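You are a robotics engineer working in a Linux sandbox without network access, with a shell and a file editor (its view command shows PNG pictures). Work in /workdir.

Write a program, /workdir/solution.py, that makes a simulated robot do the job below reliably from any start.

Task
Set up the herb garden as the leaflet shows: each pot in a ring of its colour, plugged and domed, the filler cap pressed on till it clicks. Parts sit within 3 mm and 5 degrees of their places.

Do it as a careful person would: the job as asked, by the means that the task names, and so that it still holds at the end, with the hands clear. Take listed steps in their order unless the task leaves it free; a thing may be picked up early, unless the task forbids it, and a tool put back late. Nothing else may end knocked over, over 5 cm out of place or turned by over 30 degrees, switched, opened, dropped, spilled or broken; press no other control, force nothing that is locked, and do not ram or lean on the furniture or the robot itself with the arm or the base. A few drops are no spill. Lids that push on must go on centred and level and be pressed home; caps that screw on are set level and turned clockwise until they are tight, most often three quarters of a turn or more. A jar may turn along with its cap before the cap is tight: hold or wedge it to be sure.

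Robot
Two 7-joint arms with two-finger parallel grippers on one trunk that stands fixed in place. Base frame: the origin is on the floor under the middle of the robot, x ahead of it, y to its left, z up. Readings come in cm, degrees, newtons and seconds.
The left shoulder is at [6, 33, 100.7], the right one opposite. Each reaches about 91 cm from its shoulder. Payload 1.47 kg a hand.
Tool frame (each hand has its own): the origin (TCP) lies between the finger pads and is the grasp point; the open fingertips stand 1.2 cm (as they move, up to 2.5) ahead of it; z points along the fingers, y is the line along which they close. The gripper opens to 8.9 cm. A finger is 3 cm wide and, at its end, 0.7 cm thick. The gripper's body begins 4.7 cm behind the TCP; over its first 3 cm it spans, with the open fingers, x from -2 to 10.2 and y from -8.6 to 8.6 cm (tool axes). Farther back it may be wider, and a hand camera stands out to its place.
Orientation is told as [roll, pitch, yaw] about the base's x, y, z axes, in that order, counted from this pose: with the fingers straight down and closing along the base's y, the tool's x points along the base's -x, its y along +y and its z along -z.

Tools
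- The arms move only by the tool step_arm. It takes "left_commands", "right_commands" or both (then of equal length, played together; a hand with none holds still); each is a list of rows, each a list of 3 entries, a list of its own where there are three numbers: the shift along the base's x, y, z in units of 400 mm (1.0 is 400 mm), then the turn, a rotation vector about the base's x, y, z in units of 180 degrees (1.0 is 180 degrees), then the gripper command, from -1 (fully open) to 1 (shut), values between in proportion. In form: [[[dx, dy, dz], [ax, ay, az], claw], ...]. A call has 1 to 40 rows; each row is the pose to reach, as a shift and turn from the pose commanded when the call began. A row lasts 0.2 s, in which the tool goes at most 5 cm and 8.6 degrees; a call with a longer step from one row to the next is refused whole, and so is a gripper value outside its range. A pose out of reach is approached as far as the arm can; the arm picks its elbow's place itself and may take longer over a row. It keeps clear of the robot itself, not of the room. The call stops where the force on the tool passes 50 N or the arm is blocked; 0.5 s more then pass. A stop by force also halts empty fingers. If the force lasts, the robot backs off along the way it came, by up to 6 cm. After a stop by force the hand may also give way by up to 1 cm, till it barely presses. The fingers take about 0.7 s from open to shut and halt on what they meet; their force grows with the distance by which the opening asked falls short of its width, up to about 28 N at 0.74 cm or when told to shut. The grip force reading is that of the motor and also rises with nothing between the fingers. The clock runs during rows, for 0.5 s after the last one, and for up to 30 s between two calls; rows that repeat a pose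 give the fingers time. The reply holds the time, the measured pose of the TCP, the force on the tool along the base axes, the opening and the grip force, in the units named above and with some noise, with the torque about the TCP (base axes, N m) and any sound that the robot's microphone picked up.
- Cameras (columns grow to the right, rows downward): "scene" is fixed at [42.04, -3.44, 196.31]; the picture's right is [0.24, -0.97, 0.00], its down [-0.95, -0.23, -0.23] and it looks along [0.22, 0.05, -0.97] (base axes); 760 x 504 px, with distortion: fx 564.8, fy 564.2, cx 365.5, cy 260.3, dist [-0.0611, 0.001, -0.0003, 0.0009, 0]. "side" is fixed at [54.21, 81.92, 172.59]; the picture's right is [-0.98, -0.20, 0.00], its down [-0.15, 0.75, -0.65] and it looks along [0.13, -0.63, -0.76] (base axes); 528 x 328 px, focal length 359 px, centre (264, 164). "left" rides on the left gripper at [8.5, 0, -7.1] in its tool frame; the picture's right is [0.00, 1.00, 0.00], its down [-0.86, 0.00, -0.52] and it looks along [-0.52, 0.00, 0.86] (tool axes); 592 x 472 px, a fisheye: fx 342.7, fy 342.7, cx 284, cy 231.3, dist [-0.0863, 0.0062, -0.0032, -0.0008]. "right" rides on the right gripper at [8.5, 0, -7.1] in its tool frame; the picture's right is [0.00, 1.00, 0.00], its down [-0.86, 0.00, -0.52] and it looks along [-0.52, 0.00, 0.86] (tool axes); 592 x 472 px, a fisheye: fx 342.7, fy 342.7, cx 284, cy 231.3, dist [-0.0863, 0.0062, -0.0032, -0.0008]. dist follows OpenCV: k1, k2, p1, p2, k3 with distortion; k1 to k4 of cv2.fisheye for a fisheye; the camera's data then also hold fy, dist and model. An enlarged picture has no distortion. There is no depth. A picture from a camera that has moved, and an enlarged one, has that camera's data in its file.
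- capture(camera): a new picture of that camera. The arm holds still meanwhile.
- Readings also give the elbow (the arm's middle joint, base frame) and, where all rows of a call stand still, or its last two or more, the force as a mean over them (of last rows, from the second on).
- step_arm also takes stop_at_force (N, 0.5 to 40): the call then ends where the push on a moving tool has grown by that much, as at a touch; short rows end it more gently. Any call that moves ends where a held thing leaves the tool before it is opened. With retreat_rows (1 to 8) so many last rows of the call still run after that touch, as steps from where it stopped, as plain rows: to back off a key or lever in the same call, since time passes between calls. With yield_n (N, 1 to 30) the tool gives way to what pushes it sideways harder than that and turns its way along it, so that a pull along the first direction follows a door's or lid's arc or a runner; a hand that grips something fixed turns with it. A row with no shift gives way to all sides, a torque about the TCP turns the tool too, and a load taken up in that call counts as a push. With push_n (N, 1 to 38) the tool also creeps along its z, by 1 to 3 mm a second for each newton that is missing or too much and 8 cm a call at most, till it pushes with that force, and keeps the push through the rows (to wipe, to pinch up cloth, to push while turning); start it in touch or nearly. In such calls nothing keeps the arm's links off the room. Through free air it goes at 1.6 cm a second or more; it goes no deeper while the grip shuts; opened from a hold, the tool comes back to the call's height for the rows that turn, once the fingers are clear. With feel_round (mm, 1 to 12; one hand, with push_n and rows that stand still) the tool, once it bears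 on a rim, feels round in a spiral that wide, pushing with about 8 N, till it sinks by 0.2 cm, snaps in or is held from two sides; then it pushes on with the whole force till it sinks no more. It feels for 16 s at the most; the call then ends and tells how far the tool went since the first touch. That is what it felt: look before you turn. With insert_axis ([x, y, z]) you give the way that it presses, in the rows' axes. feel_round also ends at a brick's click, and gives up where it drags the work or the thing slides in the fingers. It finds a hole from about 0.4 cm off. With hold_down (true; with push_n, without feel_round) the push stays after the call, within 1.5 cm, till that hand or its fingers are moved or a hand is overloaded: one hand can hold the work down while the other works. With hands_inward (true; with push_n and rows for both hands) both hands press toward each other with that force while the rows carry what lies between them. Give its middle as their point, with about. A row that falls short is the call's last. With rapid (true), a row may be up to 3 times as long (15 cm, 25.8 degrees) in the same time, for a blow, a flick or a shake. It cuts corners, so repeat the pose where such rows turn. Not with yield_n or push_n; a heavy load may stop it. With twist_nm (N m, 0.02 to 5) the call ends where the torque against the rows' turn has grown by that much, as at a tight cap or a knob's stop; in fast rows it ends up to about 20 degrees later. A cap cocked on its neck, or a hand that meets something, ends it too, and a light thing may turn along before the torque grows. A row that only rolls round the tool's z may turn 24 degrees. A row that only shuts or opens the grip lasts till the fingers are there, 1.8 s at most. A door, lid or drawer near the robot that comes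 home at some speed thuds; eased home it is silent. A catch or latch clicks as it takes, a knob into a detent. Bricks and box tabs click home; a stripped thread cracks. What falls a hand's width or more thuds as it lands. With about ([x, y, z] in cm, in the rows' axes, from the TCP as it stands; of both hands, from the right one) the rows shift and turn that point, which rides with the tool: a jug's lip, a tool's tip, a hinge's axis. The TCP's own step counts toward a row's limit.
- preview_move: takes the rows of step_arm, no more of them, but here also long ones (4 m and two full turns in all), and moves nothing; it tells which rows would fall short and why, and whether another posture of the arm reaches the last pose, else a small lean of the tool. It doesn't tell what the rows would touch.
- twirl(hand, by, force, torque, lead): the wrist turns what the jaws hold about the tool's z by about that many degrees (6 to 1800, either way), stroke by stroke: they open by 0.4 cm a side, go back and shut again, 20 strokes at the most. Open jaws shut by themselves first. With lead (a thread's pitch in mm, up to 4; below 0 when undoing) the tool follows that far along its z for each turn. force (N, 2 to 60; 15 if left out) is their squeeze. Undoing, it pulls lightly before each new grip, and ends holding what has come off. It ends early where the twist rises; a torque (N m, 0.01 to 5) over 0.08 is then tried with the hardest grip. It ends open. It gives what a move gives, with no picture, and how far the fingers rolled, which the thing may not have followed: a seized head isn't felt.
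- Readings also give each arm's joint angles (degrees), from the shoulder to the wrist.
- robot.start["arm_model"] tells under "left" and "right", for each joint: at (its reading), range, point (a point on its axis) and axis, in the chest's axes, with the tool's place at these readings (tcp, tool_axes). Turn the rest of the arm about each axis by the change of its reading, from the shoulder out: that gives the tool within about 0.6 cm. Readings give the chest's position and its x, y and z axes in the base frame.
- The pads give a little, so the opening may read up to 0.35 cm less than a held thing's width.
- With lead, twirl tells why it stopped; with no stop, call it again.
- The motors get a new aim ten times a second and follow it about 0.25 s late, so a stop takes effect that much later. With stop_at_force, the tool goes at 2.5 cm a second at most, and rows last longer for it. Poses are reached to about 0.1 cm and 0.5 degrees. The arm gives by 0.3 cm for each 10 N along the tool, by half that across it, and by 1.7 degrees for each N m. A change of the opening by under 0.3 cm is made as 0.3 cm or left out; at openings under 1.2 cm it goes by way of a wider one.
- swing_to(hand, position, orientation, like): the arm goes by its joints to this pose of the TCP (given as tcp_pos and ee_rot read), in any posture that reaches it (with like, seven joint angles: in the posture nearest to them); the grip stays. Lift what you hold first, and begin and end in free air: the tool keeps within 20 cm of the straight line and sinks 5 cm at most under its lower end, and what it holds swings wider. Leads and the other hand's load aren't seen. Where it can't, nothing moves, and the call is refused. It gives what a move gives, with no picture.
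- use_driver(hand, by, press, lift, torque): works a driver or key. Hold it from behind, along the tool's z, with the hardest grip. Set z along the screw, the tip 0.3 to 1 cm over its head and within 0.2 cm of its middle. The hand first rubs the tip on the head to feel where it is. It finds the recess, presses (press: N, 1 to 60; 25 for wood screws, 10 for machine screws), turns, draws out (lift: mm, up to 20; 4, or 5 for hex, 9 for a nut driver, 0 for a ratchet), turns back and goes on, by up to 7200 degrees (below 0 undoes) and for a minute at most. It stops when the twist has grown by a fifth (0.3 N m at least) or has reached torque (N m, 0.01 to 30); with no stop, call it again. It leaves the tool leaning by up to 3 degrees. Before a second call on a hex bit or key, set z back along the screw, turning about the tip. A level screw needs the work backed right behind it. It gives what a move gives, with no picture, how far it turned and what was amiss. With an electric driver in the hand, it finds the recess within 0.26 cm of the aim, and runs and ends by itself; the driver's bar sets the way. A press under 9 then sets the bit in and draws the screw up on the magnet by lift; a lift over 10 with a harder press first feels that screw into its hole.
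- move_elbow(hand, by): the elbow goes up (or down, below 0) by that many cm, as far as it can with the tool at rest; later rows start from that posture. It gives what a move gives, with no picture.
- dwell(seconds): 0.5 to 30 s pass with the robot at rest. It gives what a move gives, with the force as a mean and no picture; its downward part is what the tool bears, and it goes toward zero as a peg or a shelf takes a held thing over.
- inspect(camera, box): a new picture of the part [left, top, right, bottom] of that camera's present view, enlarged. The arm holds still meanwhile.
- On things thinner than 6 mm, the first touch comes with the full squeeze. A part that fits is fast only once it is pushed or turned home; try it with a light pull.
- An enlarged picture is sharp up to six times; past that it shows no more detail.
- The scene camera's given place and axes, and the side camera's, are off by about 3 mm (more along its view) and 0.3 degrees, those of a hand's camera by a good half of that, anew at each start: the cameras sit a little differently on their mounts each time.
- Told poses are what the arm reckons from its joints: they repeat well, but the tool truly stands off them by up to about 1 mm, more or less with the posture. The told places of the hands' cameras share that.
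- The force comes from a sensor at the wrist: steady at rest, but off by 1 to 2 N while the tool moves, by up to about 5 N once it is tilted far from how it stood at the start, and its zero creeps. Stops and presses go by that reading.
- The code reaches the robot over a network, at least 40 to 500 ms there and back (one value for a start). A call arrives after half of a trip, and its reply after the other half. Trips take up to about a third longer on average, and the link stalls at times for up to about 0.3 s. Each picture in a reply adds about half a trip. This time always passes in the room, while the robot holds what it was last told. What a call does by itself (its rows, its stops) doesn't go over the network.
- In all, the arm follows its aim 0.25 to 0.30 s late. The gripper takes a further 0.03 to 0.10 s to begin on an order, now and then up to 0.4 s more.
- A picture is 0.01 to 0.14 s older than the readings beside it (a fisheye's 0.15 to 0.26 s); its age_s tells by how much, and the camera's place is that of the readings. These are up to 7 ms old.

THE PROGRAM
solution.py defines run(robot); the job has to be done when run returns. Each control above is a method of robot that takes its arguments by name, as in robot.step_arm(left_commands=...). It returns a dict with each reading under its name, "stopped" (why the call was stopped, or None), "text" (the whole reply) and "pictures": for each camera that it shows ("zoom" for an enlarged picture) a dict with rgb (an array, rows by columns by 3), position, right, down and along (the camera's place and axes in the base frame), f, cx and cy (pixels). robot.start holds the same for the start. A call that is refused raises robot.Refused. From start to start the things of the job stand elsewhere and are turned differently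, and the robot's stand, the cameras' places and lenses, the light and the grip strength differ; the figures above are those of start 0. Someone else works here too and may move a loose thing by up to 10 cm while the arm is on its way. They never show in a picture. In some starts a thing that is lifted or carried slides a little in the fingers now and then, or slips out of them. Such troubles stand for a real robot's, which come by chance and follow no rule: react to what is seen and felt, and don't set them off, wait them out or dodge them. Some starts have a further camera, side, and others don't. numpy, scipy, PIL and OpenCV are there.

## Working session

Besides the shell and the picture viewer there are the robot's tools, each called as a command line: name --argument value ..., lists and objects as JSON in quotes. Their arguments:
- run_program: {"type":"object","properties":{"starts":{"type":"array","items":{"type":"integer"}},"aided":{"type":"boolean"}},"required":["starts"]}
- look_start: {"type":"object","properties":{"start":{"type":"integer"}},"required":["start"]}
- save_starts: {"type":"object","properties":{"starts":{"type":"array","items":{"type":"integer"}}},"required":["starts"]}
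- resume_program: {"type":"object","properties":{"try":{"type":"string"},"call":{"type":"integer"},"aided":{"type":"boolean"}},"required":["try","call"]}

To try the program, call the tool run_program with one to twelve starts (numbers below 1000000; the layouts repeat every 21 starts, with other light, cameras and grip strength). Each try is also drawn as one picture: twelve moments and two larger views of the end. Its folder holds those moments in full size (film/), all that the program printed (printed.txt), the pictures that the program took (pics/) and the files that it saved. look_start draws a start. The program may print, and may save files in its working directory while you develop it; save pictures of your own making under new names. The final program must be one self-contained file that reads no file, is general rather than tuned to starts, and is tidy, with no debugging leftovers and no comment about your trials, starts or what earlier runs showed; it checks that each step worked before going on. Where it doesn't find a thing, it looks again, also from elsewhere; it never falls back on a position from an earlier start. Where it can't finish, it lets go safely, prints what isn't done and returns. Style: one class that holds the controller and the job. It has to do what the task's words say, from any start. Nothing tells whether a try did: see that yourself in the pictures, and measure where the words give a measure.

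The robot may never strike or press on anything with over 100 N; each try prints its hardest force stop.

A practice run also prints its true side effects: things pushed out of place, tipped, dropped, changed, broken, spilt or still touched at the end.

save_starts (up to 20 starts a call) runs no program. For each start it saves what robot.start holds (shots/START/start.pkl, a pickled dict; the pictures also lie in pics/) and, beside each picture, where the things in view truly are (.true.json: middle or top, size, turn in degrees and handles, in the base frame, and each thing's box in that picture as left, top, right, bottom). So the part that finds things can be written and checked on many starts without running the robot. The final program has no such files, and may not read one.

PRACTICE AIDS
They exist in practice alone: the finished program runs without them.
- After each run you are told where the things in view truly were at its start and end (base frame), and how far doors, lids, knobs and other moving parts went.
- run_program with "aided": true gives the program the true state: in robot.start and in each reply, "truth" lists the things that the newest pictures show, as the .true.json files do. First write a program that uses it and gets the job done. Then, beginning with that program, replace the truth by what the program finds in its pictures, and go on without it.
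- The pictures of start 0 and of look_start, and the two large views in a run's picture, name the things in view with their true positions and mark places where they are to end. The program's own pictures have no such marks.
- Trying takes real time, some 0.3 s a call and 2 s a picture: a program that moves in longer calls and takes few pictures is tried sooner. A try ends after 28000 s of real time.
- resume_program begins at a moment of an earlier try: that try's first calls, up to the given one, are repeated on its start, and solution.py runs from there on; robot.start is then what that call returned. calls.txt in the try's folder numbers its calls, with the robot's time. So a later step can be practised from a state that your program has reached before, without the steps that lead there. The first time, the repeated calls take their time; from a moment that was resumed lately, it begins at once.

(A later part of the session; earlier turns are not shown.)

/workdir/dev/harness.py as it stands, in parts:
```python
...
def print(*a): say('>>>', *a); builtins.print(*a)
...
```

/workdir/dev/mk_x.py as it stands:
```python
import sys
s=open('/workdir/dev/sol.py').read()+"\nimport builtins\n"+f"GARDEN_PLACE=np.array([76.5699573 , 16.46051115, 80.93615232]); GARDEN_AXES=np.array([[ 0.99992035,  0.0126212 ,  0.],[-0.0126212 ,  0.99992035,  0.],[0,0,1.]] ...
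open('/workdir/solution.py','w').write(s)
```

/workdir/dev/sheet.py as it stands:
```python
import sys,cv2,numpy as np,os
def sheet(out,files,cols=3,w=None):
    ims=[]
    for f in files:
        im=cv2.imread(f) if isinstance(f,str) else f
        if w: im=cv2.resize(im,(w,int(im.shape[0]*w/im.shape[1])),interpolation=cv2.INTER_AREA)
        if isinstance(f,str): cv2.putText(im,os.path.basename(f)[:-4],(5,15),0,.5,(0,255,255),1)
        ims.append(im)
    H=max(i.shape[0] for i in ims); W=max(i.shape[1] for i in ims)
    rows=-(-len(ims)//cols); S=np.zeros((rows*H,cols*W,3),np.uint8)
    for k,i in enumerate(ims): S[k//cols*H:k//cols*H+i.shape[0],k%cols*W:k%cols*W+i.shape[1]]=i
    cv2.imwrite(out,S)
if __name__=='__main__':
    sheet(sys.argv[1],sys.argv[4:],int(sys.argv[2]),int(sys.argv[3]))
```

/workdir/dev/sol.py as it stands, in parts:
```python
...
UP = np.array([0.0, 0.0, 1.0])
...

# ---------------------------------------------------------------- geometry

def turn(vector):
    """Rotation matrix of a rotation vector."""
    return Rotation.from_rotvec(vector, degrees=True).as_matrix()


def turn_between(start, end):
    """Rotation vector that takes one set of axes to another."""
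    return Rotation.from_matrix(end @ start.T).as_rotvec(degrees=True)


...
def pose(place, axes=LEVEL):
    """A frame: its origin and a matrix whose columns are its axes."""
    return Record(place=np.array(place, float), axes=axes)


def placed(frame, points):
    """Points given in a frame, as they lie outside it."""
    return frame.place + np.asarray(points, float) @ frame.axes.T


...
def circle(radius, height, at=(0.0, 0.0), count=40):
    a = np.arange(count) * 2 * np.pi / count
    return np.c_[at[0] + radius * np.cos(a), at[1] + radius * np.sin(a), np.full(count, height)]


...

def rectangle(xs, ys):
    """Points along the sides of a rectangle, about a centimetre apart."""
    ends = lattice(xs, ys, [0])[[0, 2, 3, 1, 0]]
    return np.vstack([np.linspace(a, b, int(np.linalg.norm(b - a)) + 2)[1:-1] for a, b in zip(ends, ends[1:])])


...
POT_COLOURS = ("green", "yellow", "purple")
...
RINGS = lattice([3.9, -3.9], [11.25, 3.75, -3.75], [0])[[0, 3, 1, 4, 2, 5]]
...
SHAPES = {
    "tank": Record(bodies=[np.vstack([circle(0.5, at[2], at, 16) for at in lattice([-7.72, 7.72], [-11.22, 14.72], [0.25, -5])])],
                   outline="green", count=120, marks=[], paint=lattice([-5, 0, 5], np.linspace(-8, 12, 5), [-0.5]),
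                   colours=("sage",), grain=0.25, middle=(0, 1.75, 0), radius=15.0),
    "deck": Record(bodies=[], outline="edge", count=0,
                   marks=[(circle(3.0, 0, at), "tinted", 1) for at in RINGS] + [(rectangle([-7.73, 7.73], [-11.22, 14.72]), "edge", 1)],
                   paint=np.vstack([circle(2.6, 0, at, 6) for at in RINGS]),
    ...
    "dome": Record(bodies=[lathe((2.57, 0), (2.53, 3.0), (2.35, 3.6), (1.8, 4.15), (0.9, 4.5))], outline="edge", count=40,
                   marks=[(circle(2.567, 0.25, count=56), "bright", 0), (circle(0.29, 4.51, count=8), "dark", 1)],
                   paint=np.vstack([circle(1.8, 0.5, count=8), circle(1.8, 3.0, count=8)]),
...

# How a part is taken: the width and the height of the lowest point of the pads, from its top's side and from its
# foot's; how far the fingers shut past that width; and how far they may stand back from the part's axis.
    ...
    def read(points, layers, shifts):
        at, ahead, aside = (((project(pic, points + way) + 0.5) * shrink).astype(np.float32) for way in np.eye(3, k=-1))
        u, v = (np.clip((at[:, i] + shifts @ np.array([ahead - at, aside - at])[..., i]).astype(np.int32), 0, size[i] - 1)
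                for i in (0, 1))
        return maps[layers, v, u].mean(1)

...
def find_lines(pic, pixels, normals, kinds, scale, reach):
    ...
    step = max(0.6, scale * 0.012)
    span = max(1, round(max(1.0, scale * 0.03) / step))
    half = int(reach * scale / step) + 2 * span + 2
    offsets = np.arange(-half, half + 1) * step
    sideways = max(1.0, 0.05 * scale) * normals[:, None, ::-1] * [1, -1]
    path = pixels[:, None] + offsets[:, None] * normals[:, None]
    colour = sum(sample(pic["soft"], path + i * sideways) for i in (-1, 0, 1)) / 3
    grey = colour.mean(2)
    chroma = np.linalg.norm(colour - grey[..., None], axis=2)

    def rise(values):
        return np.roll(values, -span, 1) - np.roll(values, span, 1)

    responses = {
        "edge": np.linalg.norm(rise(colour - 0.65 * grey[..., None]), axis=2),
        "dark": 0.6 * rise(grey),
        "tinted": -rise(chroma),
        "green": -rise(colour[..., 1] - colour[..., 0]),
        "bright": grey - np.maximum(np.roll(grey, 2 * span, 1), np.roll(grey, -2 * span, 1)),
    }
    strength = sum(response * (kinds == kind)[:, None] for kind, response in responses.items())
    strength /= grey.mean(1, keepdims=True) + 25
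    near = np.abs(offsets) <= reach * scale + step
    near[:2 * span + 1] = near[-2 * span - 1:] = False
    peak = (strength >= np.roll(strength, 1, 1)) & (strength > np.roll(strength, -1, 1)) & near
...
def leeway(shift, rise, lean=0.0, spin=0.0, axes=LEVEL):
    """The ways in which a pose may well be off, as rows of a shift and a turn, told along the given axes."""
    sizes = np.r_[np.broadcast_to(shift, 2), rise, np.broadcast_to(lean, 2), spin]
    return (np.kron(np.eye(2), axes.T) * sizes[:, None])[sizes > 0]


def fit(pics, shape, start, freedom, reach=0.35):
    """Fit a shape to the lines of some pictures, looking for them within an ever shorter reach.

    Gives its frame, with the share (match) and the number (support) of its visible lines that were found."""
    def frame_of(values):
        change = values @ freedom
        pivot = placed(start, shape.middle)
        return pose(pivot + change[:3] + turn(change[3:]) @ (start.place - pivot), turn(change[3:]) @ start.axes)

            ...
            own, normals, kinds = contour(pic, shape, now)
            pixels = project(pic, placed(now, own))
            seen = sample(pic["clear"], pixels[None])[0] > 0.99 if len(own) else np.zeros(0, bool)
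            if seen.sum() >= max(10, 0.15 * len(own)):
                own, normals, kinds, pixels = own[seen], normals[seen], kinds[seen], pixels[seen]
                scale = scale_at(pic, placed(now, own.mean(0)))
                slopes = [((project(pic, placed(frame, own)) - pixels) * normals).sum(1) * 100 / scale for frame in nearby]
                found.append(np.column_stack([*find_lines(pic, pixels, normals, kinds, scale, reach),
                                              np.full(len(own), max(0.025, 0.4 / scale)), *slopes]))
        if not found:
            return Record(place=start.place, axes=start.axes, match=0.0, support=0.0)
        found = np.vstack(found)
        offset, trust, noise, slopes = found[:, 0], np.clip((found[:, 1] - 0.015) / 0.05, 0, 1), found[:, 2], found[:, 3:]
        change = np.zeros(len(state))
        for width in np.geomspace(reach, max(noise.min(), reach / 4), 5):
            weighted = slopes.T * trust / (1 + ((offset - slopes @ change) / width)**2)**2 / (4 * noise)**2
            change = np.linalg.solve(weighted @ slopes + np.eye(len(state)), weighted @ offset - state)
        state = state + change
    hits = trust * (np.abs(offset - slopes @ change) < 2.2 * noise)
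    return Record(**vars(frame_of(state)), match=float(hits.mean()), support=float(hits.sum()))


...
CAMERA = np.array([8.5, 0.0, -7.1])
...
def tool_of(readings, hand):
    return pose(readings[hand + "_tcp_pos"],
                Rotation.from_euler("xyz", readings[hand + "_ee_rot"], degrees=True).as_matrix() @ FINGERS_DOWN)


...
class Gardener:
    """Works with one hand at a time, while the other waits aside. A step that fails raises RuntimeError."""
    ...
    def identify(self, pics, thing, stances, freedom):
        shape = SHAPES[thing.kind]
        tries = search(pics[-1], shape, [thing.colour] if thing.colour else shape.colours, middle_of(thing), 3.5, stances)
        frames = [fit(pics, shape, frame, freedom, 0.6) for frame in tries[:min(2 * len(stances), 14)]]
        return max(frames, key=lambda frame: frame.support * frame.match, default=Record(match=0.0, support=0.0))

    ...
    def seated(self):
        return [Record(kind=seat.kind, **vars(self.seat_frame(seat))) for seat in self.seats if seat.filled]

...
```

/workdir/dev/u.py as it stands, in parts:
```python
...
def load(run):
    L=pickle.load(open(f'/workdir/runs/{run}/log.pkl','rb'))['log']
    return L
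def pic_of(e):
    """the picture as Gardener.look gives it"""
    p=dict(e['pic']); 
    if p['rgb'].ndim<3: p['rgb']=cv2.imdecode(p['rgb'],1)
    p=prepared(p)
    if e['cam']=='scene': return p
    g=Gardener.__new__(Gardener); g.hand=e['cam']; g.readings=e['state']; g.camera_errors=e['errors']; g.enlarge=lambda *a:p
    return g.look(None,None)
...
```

View /workdir/v/a.png

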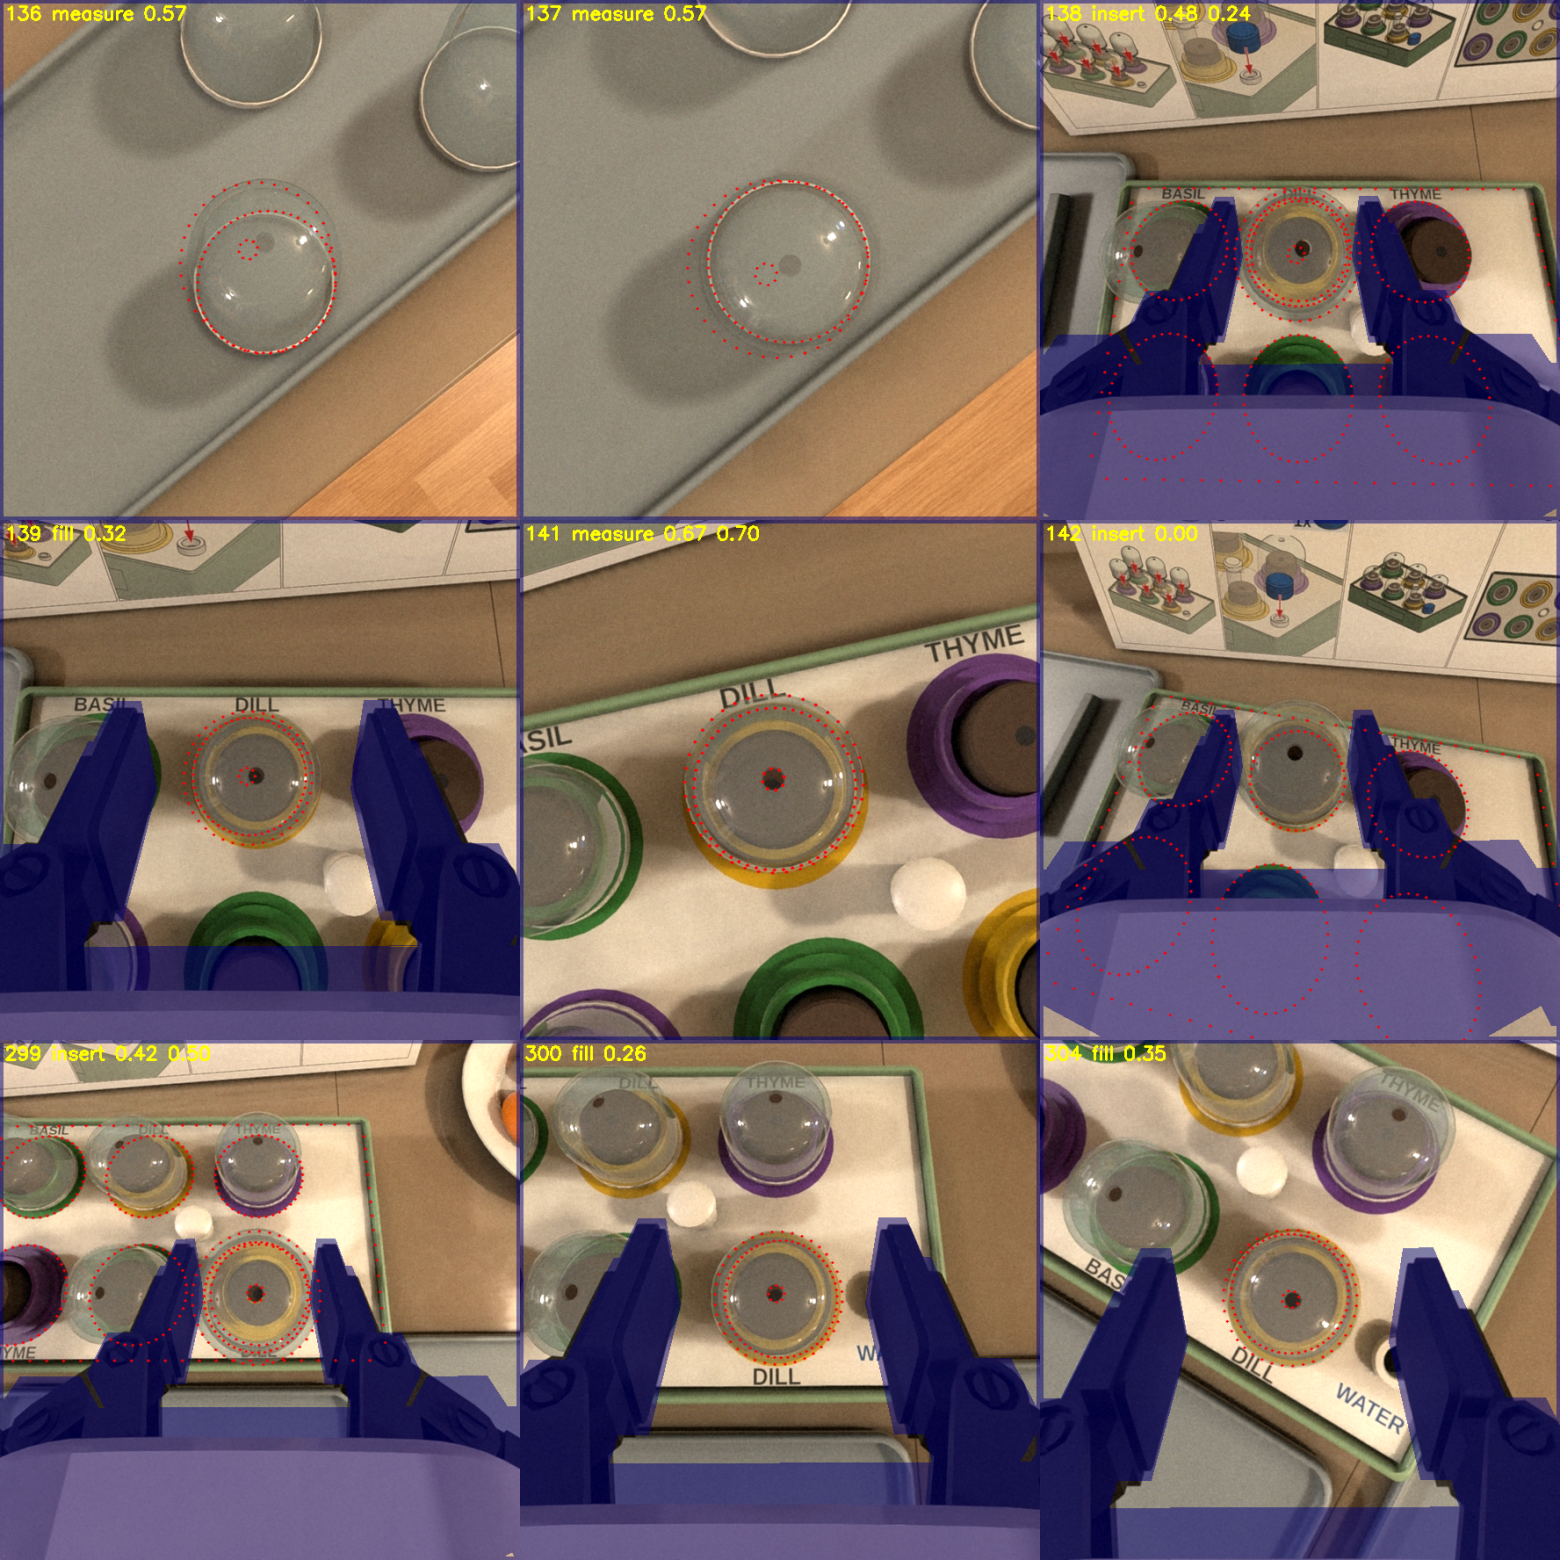

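```bash
cd /workdir
cp dev/sol.py dev/sol_v1.py
python3 - <<'EOF'
s=open('/workdir/dev/sol.py').read()
def rep(a,b,n=1):
    global s
    assert s.count(a)==n,(a,s.count(a)); s=s.replace(a,b)
rep('''marks=[(circle(3.0, 0, at), "tinted", 1) for at in RINGS] + [(rectangle([-7.73, 7.73], [-11.22, 14.72]), "edge", 1)],''','''marks=[(circle(3.0, 0, at), "tinted", 1) for at in RINGS],''')
rep('''marks=[(circle(2.567, 0.25, count=56), "bright", 0), (circle(0.29, 4.51, count=8), "dark", 1)],''',
'''marks=[(circle(2.567, 0.25, count=48), "bright", 0), (circle(0.29, 4.51, count=24), "dark", 1),
                          (circle(0.29, 4.4, count=24), "dark", -1)],''')
rep('''    chroma = np.linalg.norm(colour - grey[..., None], axis=2)
''','')
rep('"tinted": -rise(chroma),','"tinted": rise(colour.min(2)),')
rep('''np.full(len(own), max(0.025, 0.4 / scale))''','''np.maximum(np.where(kinds == "green", 0.06, 0.025), 0.4 / scale)''')
a=s.index('def rectangle'); b=s.index('# ------',a); s=s[:a]+s[b:]
rep('''# How a part is taken''','''SHAPES["garden"] = Record(**dict(vars(SHAPES["tank"]), marks=SHAPES["deck"].marks, paint=SHAPES["deck"].paint, colours=POT_COLOURS))

# What shows of a part while it is held or seated.
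TOPS = {"pot": Record(**dict(vars(SHAPES["pot"]), bodies=[])), "plug": Record(**dict(vars(SHAPES["plug"]), bodies=[])),
        "dome": Record(**dict(vars(SHAPES["dome"]), marks=SHAPES["dome"].marks[1:])), "cap": SHAPES["cap"]}

# How a part is taken''')
open('/workdir/dev/sol.py','w').write(s)
EOF
cat > dev/a3.py <<'EOF'
from u import *
def truth_frame(e,name,z):
    t=[t for t in e['truth'] if name in t['name']]
    if not t: return None
    t=t[0]; ax=turn((t['yaw']+90)*UP); return pose([*(np.array(t['centre'])-ax@[0,1.75,0])[:2],t['foot_top_z'][0]+z],ax)
for run in sys.argv[1:]:
    L=load(run)
    for i,e in enumerate(L[:145]):
        I=[f for f in e['fits'] if f['who'].startswith('identify<examine<find_large')]
        if I:
            f=max(I,key=lambda f:f['out'].match*f['out'].support); pics=[pic_of(L[j]) for j in f['pics']]
            T=truth_frame(e,'tank' if f['kind']=='tank' else 'deck',5 if f['kind']=='tank' else .6)
            for kind in [f['kind']]+['garden']*int(f['kind']=='deck' and T.place[2]>80):
                r=fit(pics,SHAPES[kind],f['start'],leeway(1,1,4*(kind=='deck'),3),.6)
                print(run,i,kind,f"m {r.match:.2f} n {r.support:.0f} err",np.round(r.place-T.place,2),np.round(turn_between(T.axes,r.axes),1),'z',round(T.place[2],1))
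EOF
cd dev; python3 a3.py 010_start2 010_start10
```

```text
010_start2 4 tank m 0.99 n 233 err [-0.09 -0.01  0.13] [ 0.  0. -0.] z 81.0
010_start2 7 deck m 1.00 n 480 err [-0.05 -0.05  0.02] [ 0.1  0.1 -0.2] z 78.2
010_start2 10 deck m 1.00 n 478 err [-0.08  0.01  0.01] [ 0.1  0.3 -0.6] z 81.0
010_start2 10 garden m 0.98 n 705 err [-0.08  0.01  0.03] [ 0.   0.  -0.6] z 81.0
010_start10 4 tank m 0.90 n 215 err [-0.06 -0.03  0.13] [ 0.   0.  -0.3] z 81.0
010_start10 7 deck m 0.98 n 471 err [-0.05 -0.07  0.03] [-0.2  0.2 -0.2] z 78.2
010_start10 10 deck m 0.86 n 411 err [-0.07 -0.03 -0.23] [-0.1  0.3  0.1] z 81.0
010_start10 10 garden m 0.83 n 597 err [-0.08 -0.03 -0.21] [0. 0. 0.] z 81.0
010_start10 13 deck m 0.22 n 107 err [ 0.38 -0.39 -0.4 ] [ 2.3 -2.3  6.3] z 81.0
010_start10 13 garden m 0.21 n 149 err [ 0.29 -0.34 -0.12] [0.  0.  5.2] z 81.0
010_start10 15 tank m 0.95 n 229 err [-0.15 -0.03  0.18] [ 0.   0.  -0.1] z 81.0
010_start10 18 deck m 0.21 n 101 err [-0.33 -0.34 -0.16] [-2.2 -2.9  3.6] z 78.2
010_start10 21 deck m 0.27 n 128 err [-0.97 -0.26 -0.08] [ 0.1 -1.  -4. ] z 81.0
010_start10 21 garden m 0.24 n 172 err [-0.98 -0.28 -0.07] [ 0.   0.  -4.1] z 81.0
010_start10 24 deck m 0.20 n 94 err [-1.    0.58  0.59] [-4.1  1.6 -5.5] z 81.0
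010_start10 24 garden m 0.19 n 139 err [-0.58  0.35  0.12] [ 0.   0.  -5.8] z 81.0
010_start10 26 tank m 0.93 n 223 err [-0.09  0.01  0.01] [ 0.   0.  -0.2] z 81.0
010_start10 29 deck m 0.94 n 452 err [-0.06 -0.12  0.13] [-0.3  0.2 -0.7] z 78.2
010_start10 32 deck m 0.99 n 476 err [-0.12 -0.12 -0.19] [0.  0.1 0.2] z 81.0
010_start10 32 garden m 0.94 n 680 err [-0.12 -0.12 -0.18] [0.  0.  0.2] z 81.0
010_start10 49 deck m 0.22 n 106 err [-0.33  0.31  0.14] [ 0.4 -0.9  4.2] z 81.0
010_start10 49 garden m 0.20 n 143 err [-0.32  0.33  0.11] [0.  0.  4.2] z 81.0
010_start10 66 deck m 0.64 n 307 err [-0.12  0.   -0.02] [0.1 0.2 0.2] z 81.0
010_start10 66 garden m 0.68 n 492 err [-0.13  0.    0.  ] [0.  0.  0.2] z 81.0
010_start10 144 deck m 0.72 n 343 err [-0.13 -0.01 -0.16] [-0.2  0.5 -0. ] z 81.0
010_start10 144 garden m 0.74 n 530 err [-0.14 -0.02 -0.16] [ 0.  0. -0.] z 81.0
```

```bash
cd /workdir; python3 - <<'EOF'
s=open('/workdir/dev/sol.py').read()
def rep(a,b,n=1):
    global s
    assert s.count(a)==n,(a,s.count(a)); s=s.replace(a,b)
rep('''0.4 / scale), *slopes]))''','''0.4 / scale), *slopes,
                                              np.full(len(own), BLOOM / scale)]))''')
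rep('''        change = np.zeros(len(state))
        for width''','''        prior, change = np.append(state, 0), np.zeros(len(state) + 1)
        for width''')
rep('''np.eye(len(state)), weighted @ offset - state)
        state = state + change''','''np.eye(len(prior)), weighted @ offset - prior)
        state = state + change[:-1]''')
rep('''def fit(pics''','''BLOOM = 0.5
def fit(pics''')
open('/workdir/dev/sol.py','w').write(s)
EOF
cat > dev/a3.py <<'EOF'
from u import *
import sol
def truth_frame(e,name,z):
    t=[t for t in e['truth'] if name in t['name']]
    if not t: return None
    t=t[0]; ax=turn((t['yaw']+90)*UP); return pose([*(np.array(t['centre'])-ax@[0,1.75,0])[:2],t['foot_top_z'][0]+z],ax)
if __name__=='__main__':
  for run in sys.argv[1:]:
    L=load(run)
    for i,e in enumerate(L[:145]):
        I=[f for f in e['fits'] if f['who'].startswith('identify<examine<find_large')]
        if I:
            f=max(I,key=lambda f:f['out'].match*f['out'].support); pics=[pic_of(L[j]) for j in f['pics']]
            T=truth_frame(e,'tank' if f['kind']=='tank' else 'deck',5 if f['kind']=='tank' else .6)
            for kind in [f['kind']]:
              o=f"{run} {i} {kind}"
              for sol.BLOOM in (0,0.5):
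                th=Record(kind=kind,colour=None,place=T.place+[1,1,0],axes=T.axes)
                r=Gardener.identify(None,pics,th,[(T.place[2],turn(y*UP)) for y in range(-30,31,3)],leeway(1,1,4*(kind=='deck'),3))
                o+=f" | m {r.match:.2f} n {r.support:.0f} err {np.round(r.place-T.place,2)} {np.round(turn_between(T.axes,r.axes),1)}"
              print(o)
EOF
cd dev; python3 a3.py 010_start2 010_start10
```

```text
010_start2 4 tank | m 0.99 n 233 err [-0.09 -0.01  0.13] [ 0.  0. -0.] | m 0.99 n 233 err [-0.09 -0.01  0.1 ] [ 0.  0. -0.]
010_start2 7 deck | m 1.00 n 480 err [-0.05 -0.04  0.02] [ 0.1  0.1 -0.2] | m 1.00 n 480 err [-0.05 -0.04 -0.05] [ 0.1  0.2 -0.1]
010_start2 10 deck | m 1.00 n 478 err [-0.08  0.01  0.01] [ 0.1  0.3 -0.5] | m 1.00 n 480 err [-0.07  0.02 -0.05] [ 0.1  0.4 -0.5]
010_start10 4 tank | m 0.90 n 216 err [-0.06 -0.03  0.13] [ 0.   0.  -0.2] | m 0.95 n 228 err [-0.07 -0.05  0.18] [ 0.   0.  -0.3]
010_start10 7 deck | m 0.98 n 471 err [-0.05 -0.07  0.03] [-0.2  0.2 -0.2] | m 0.99 n 476 err [-0.05 -0.07 -0.01] [-0.1  0.2 -0.2]
010_start10 10 deck | m 0.86 n 412 err [-0.07 -0.03 -0.23] [-0.1  0.3  0.1] | m 0.82 n 392 err [-0.06 -0.02 -0.26] [-0.1  0.5  0. ]
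010_start10 13 deck | m 0.92 n 443 err [-0.07  0.01 -0.05] [-0.2  0.2  0.1] | m 0.96 n 460 err [-0.05  0.01 -0.09] [-0.2  0.4  0. ]
010_start10 15 tank | m 0.95 n 229 err [-0.15 -0.03  0.18] [ 0.   0.  -0.1] | m 0.95 n 229 err [-0.15 -0.03  0.19] [ 0.   0.  -0.2]
010_start10 18 deck | m 0.86 n 411 err [-0.06 -0.12  0.21] [-0.2 -0.1  0. ] | m 0.86 n 413 err [-0.06 -0.12  0.2 ] [-0.2 -0.1  0. ]
010_start10 21 deck | m 0.87 n 416 err [-0.2  -0.02 -0.07] [-0.4  0.7 -0.1] | m 0.87 n 418 err [-0.2  -0.02 -0.07] [-0.4  0.6 -0.1]
010_start10 24 deck | m 1.00 n 480 err [-0.14 -0.03 -0.03] [ 0.   0.4 -0.2] | m 1.00 n 479 err [-0.13 -0.03 -0.07] [-0.   0.5 -0.1]
010_start10 26 tank | m 0.93 n 223 err [-0.09  0.01  0.01] [ 0.   0.  -0.2] | m 0.93 n 224 err [-0.09  0.01  0.03] [ 0.   0.  -0.2]
010_start10 29 deck | m 0.94 n 452 err [-0.06 -0.12  0.13] [-0.3  0.2 -0.7] | m 0.96 n 460 err [-0.06 -0.11  0.12] [-0.3  0.2 -0.7]
010_start10 32 deck | m 0.99 n 476 err [-0.12 -0.12 -0.19] [0.  0.1 0.2] | m 1.00 n 478 err [-0.12 -0.12 -0.2 ] [-0.   0.2  0.2]
010_start10 49 deck | m 0.87 n 417 err [-0.07  0.01 -0.13] [0.2 0.3 0.2] | m 0.81 n 391 err [-0.06  0.02 -0.16] [0.  0.4 0.3]
010_start10 66 deck | m 0.64 n 308 err [-0.12  0.   -0.02] [0.1 0.2 0.2] | m 0.63 n 301 err [-0.12  0.01 -0.07] [0.  0.3 0.2]
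010_start10 144 deck | m 0.74 n 354 err [-0.13 -0.01 -0.16] [-0.2  0.7 -0.1] | m 0.74 n 356 err [-0.11  0.   -0.19] [-0.2  0.5 -0. ]
```

```bash
cd /workdir; cat > dev/a4.py <<'EOF'
from a3 import *
sol.BLOOM=0
for run,idx in (('010_start2',(7,10)),('010_start10',(7,10,13,18,21,24,29,32,49))):
    L=load(run)
    for i in idx:
        e=L[i]; T=truth_frame(e,'deck',.6); o=f"{run} {i}"
        for j in (i-1,i):
            p=pic_of(L[j]); r=fit([p],SHAPES['deck'],T,leeway(1,1,4,3),.6)
            st=L[j]['state']; h=L[j]['hand']
            dp=p['position']-placed(tool_of(st,h),CAMERA)
            o+=f" | m {r.match:.2f} err {np.round(r.place-T.place,2)} {np.round(turn_between(T.axes,r.axes),1)} age {p.get('age_s')} cam-tool {np.round(dp,2)}"
        print(o)
print(L[7]['pic'].keys())
EOF
cd dev; python3 a4.py; head -12 ../runs/010_start10/calls.txt; head -12 ../runs/010_start2/calls.txt
```

```text
010_start2 7 | m 1.00 err [-0.06 -0.05  0.  ] [ 0.1 -0.  -0.1] age 0.223 cam-tool [ 0.15  0.1  -0.08] | m 1.00 err [-0.04 -0.03  0.06] [ 0.   0.  -0.1] age 0.226 cam-tool [ 0.16  0.14 -0.06]
010_start2 10 | m 1.00 err [-0.08  0.01 -0.04] [ 0.1 -0.  -0.5] age 0.216 cam-tool [ 0.21  0.03 -0.12] | m 1.00 err [-0.07  0.02  0.11] [ 0.  -0.2 -0.5] age 0.239 cam-tool [ 0.15  0.03 -0.01]
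010_start10 7 | m 1.00 err [-0.06 -0.06  0.08] [ 0.1  0.1 -0.2] age 0.234 cam-tool [ 0.17 -0.16 -0.06] | m 1.00 err [-0.06 -0.08 -0.02] [-0.   0.1 -0.2] age 0.234 cam-tool [ 0.2  -0.19 -0.03]
010_start10 10 | m 1.00 err [-0.15 -0.09 -0.15] [0.1 0.4 0. ] age 0.228 cam-tool [ 0.11 -0.22  0.01] | m 1.00 err [-0.06 -0.02 -0.19] [0.1 0.2 0. ] age 0.249 cam-tool [ 0.14 -0.22  0.01]
010_start10 13 | m 1.00 err [-0.1  -0.02 -0.04] [0.1 0.2 0.1] age 0.248 cam-tool [ 0.1  -0.19 -0.02] | m 1.00 err [-0.05  0.02  0.03] [0. 0. 0.] age 0.252 cam-tool [ 0.12 -0.18 -0.01]
010_start10 18 | m 1.00 err [-0.01 -0.12  0.13] [0.1 0.  0. ] age 0.242 cam-tool [ 0.19 -0.16 -0.05] | m 1.00 err [-0.11 -0.1  -0.  ] [-0.   0.2  0. ] age 0.241 cam-tool [ 0.2  -0.17 -0.04]
010_start10 21 | m 1.00 err [-0.17 -0.06 -0.15] [ 0.1  0.3 -0.2] age 0.236 cam-tool [ 0.09 -0.22 -0.01] | m 1.00 err [-0.23  0.03 -0.27] [ 0.1  0.3 -0.2] age 0.223 cam-tool [ 0.1  -0.19 -0.01]
010_start10 24 | m 1.00 err [-0.16 -0.06 -0.05] [ 0.1  0.2 -0.1] age 0.244 cam-tool [ 0.1  -0.24 -0.02] | m 1.00 err [-0.13 -0.01  0.01] [ 0.   0.2 -0.2] age 0.233 cam-tool [ 0.12 -0.2   0.02]
010_start10 29 | m 1.00 err [-0.02 -0.13  0.07] [ 0.   0.  -0.7] age 0.241 cam-tool [ 0.19 -0.16 -0.04] | m 1.00 err [-0.09 -0.09 -0.01] [-0.   0.1 -0.7] age 0.251 cam-tool [ 0.18 -0.16 -0.05]
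010_start10 32 | m 1.00 err [-0.13 -0.15 -0.12] [0.1 0.3 0.2] age 0.231 cam-tool [ 0.14 -0.24 -0.03] | m 1.00 err [-0.12 -0.1  -0.25] [0.1 0.2 0.2] age 0.241 cam-tool [ 0.11 -0.22  0.02]
010_start10 49 | m 1.00 err [-0.1  -0.06 -0.06] [0.  0.3 0.2] age 0.227 cam-tool [ 0.14 -0.22 -0.03] | m 1.00 err [-0.07  0.03 -0.11] [0.1 0.1 0.2] age 0.228 cam-tool [ 0.13 -0.19  0.04]
dict_keys(['position', 'right', 'down', 'along', 'f', 'cx', 'cy', 'age_s', 'rgb', 'index'])
1 3.4 s swing_to
2 4.5 s step_arm
3 4.5 s inspect
4 9.0 s step_arm
5 10.2 s step_arm
6 11.7 s swing_to
7 12.7 s step_arm
8 12.8 s inspect
9 12.9 s capture
10 15.9 s swing_to
11 18.2 s step_arm
12 18.3 s inspect
1 3.6 s swing_to
2 4.8 s step_arm
3 5.1 s inspect
4 9.0 s swing_to
5 10.2 s step_arm
6 10.5 s inspect
7 11.1 s capture
8 14.4 s swing_to
9 16.6 s step_arm
10 16.9 s inspect
11 18.4 s step_arm
12 18.7 s inspect
```

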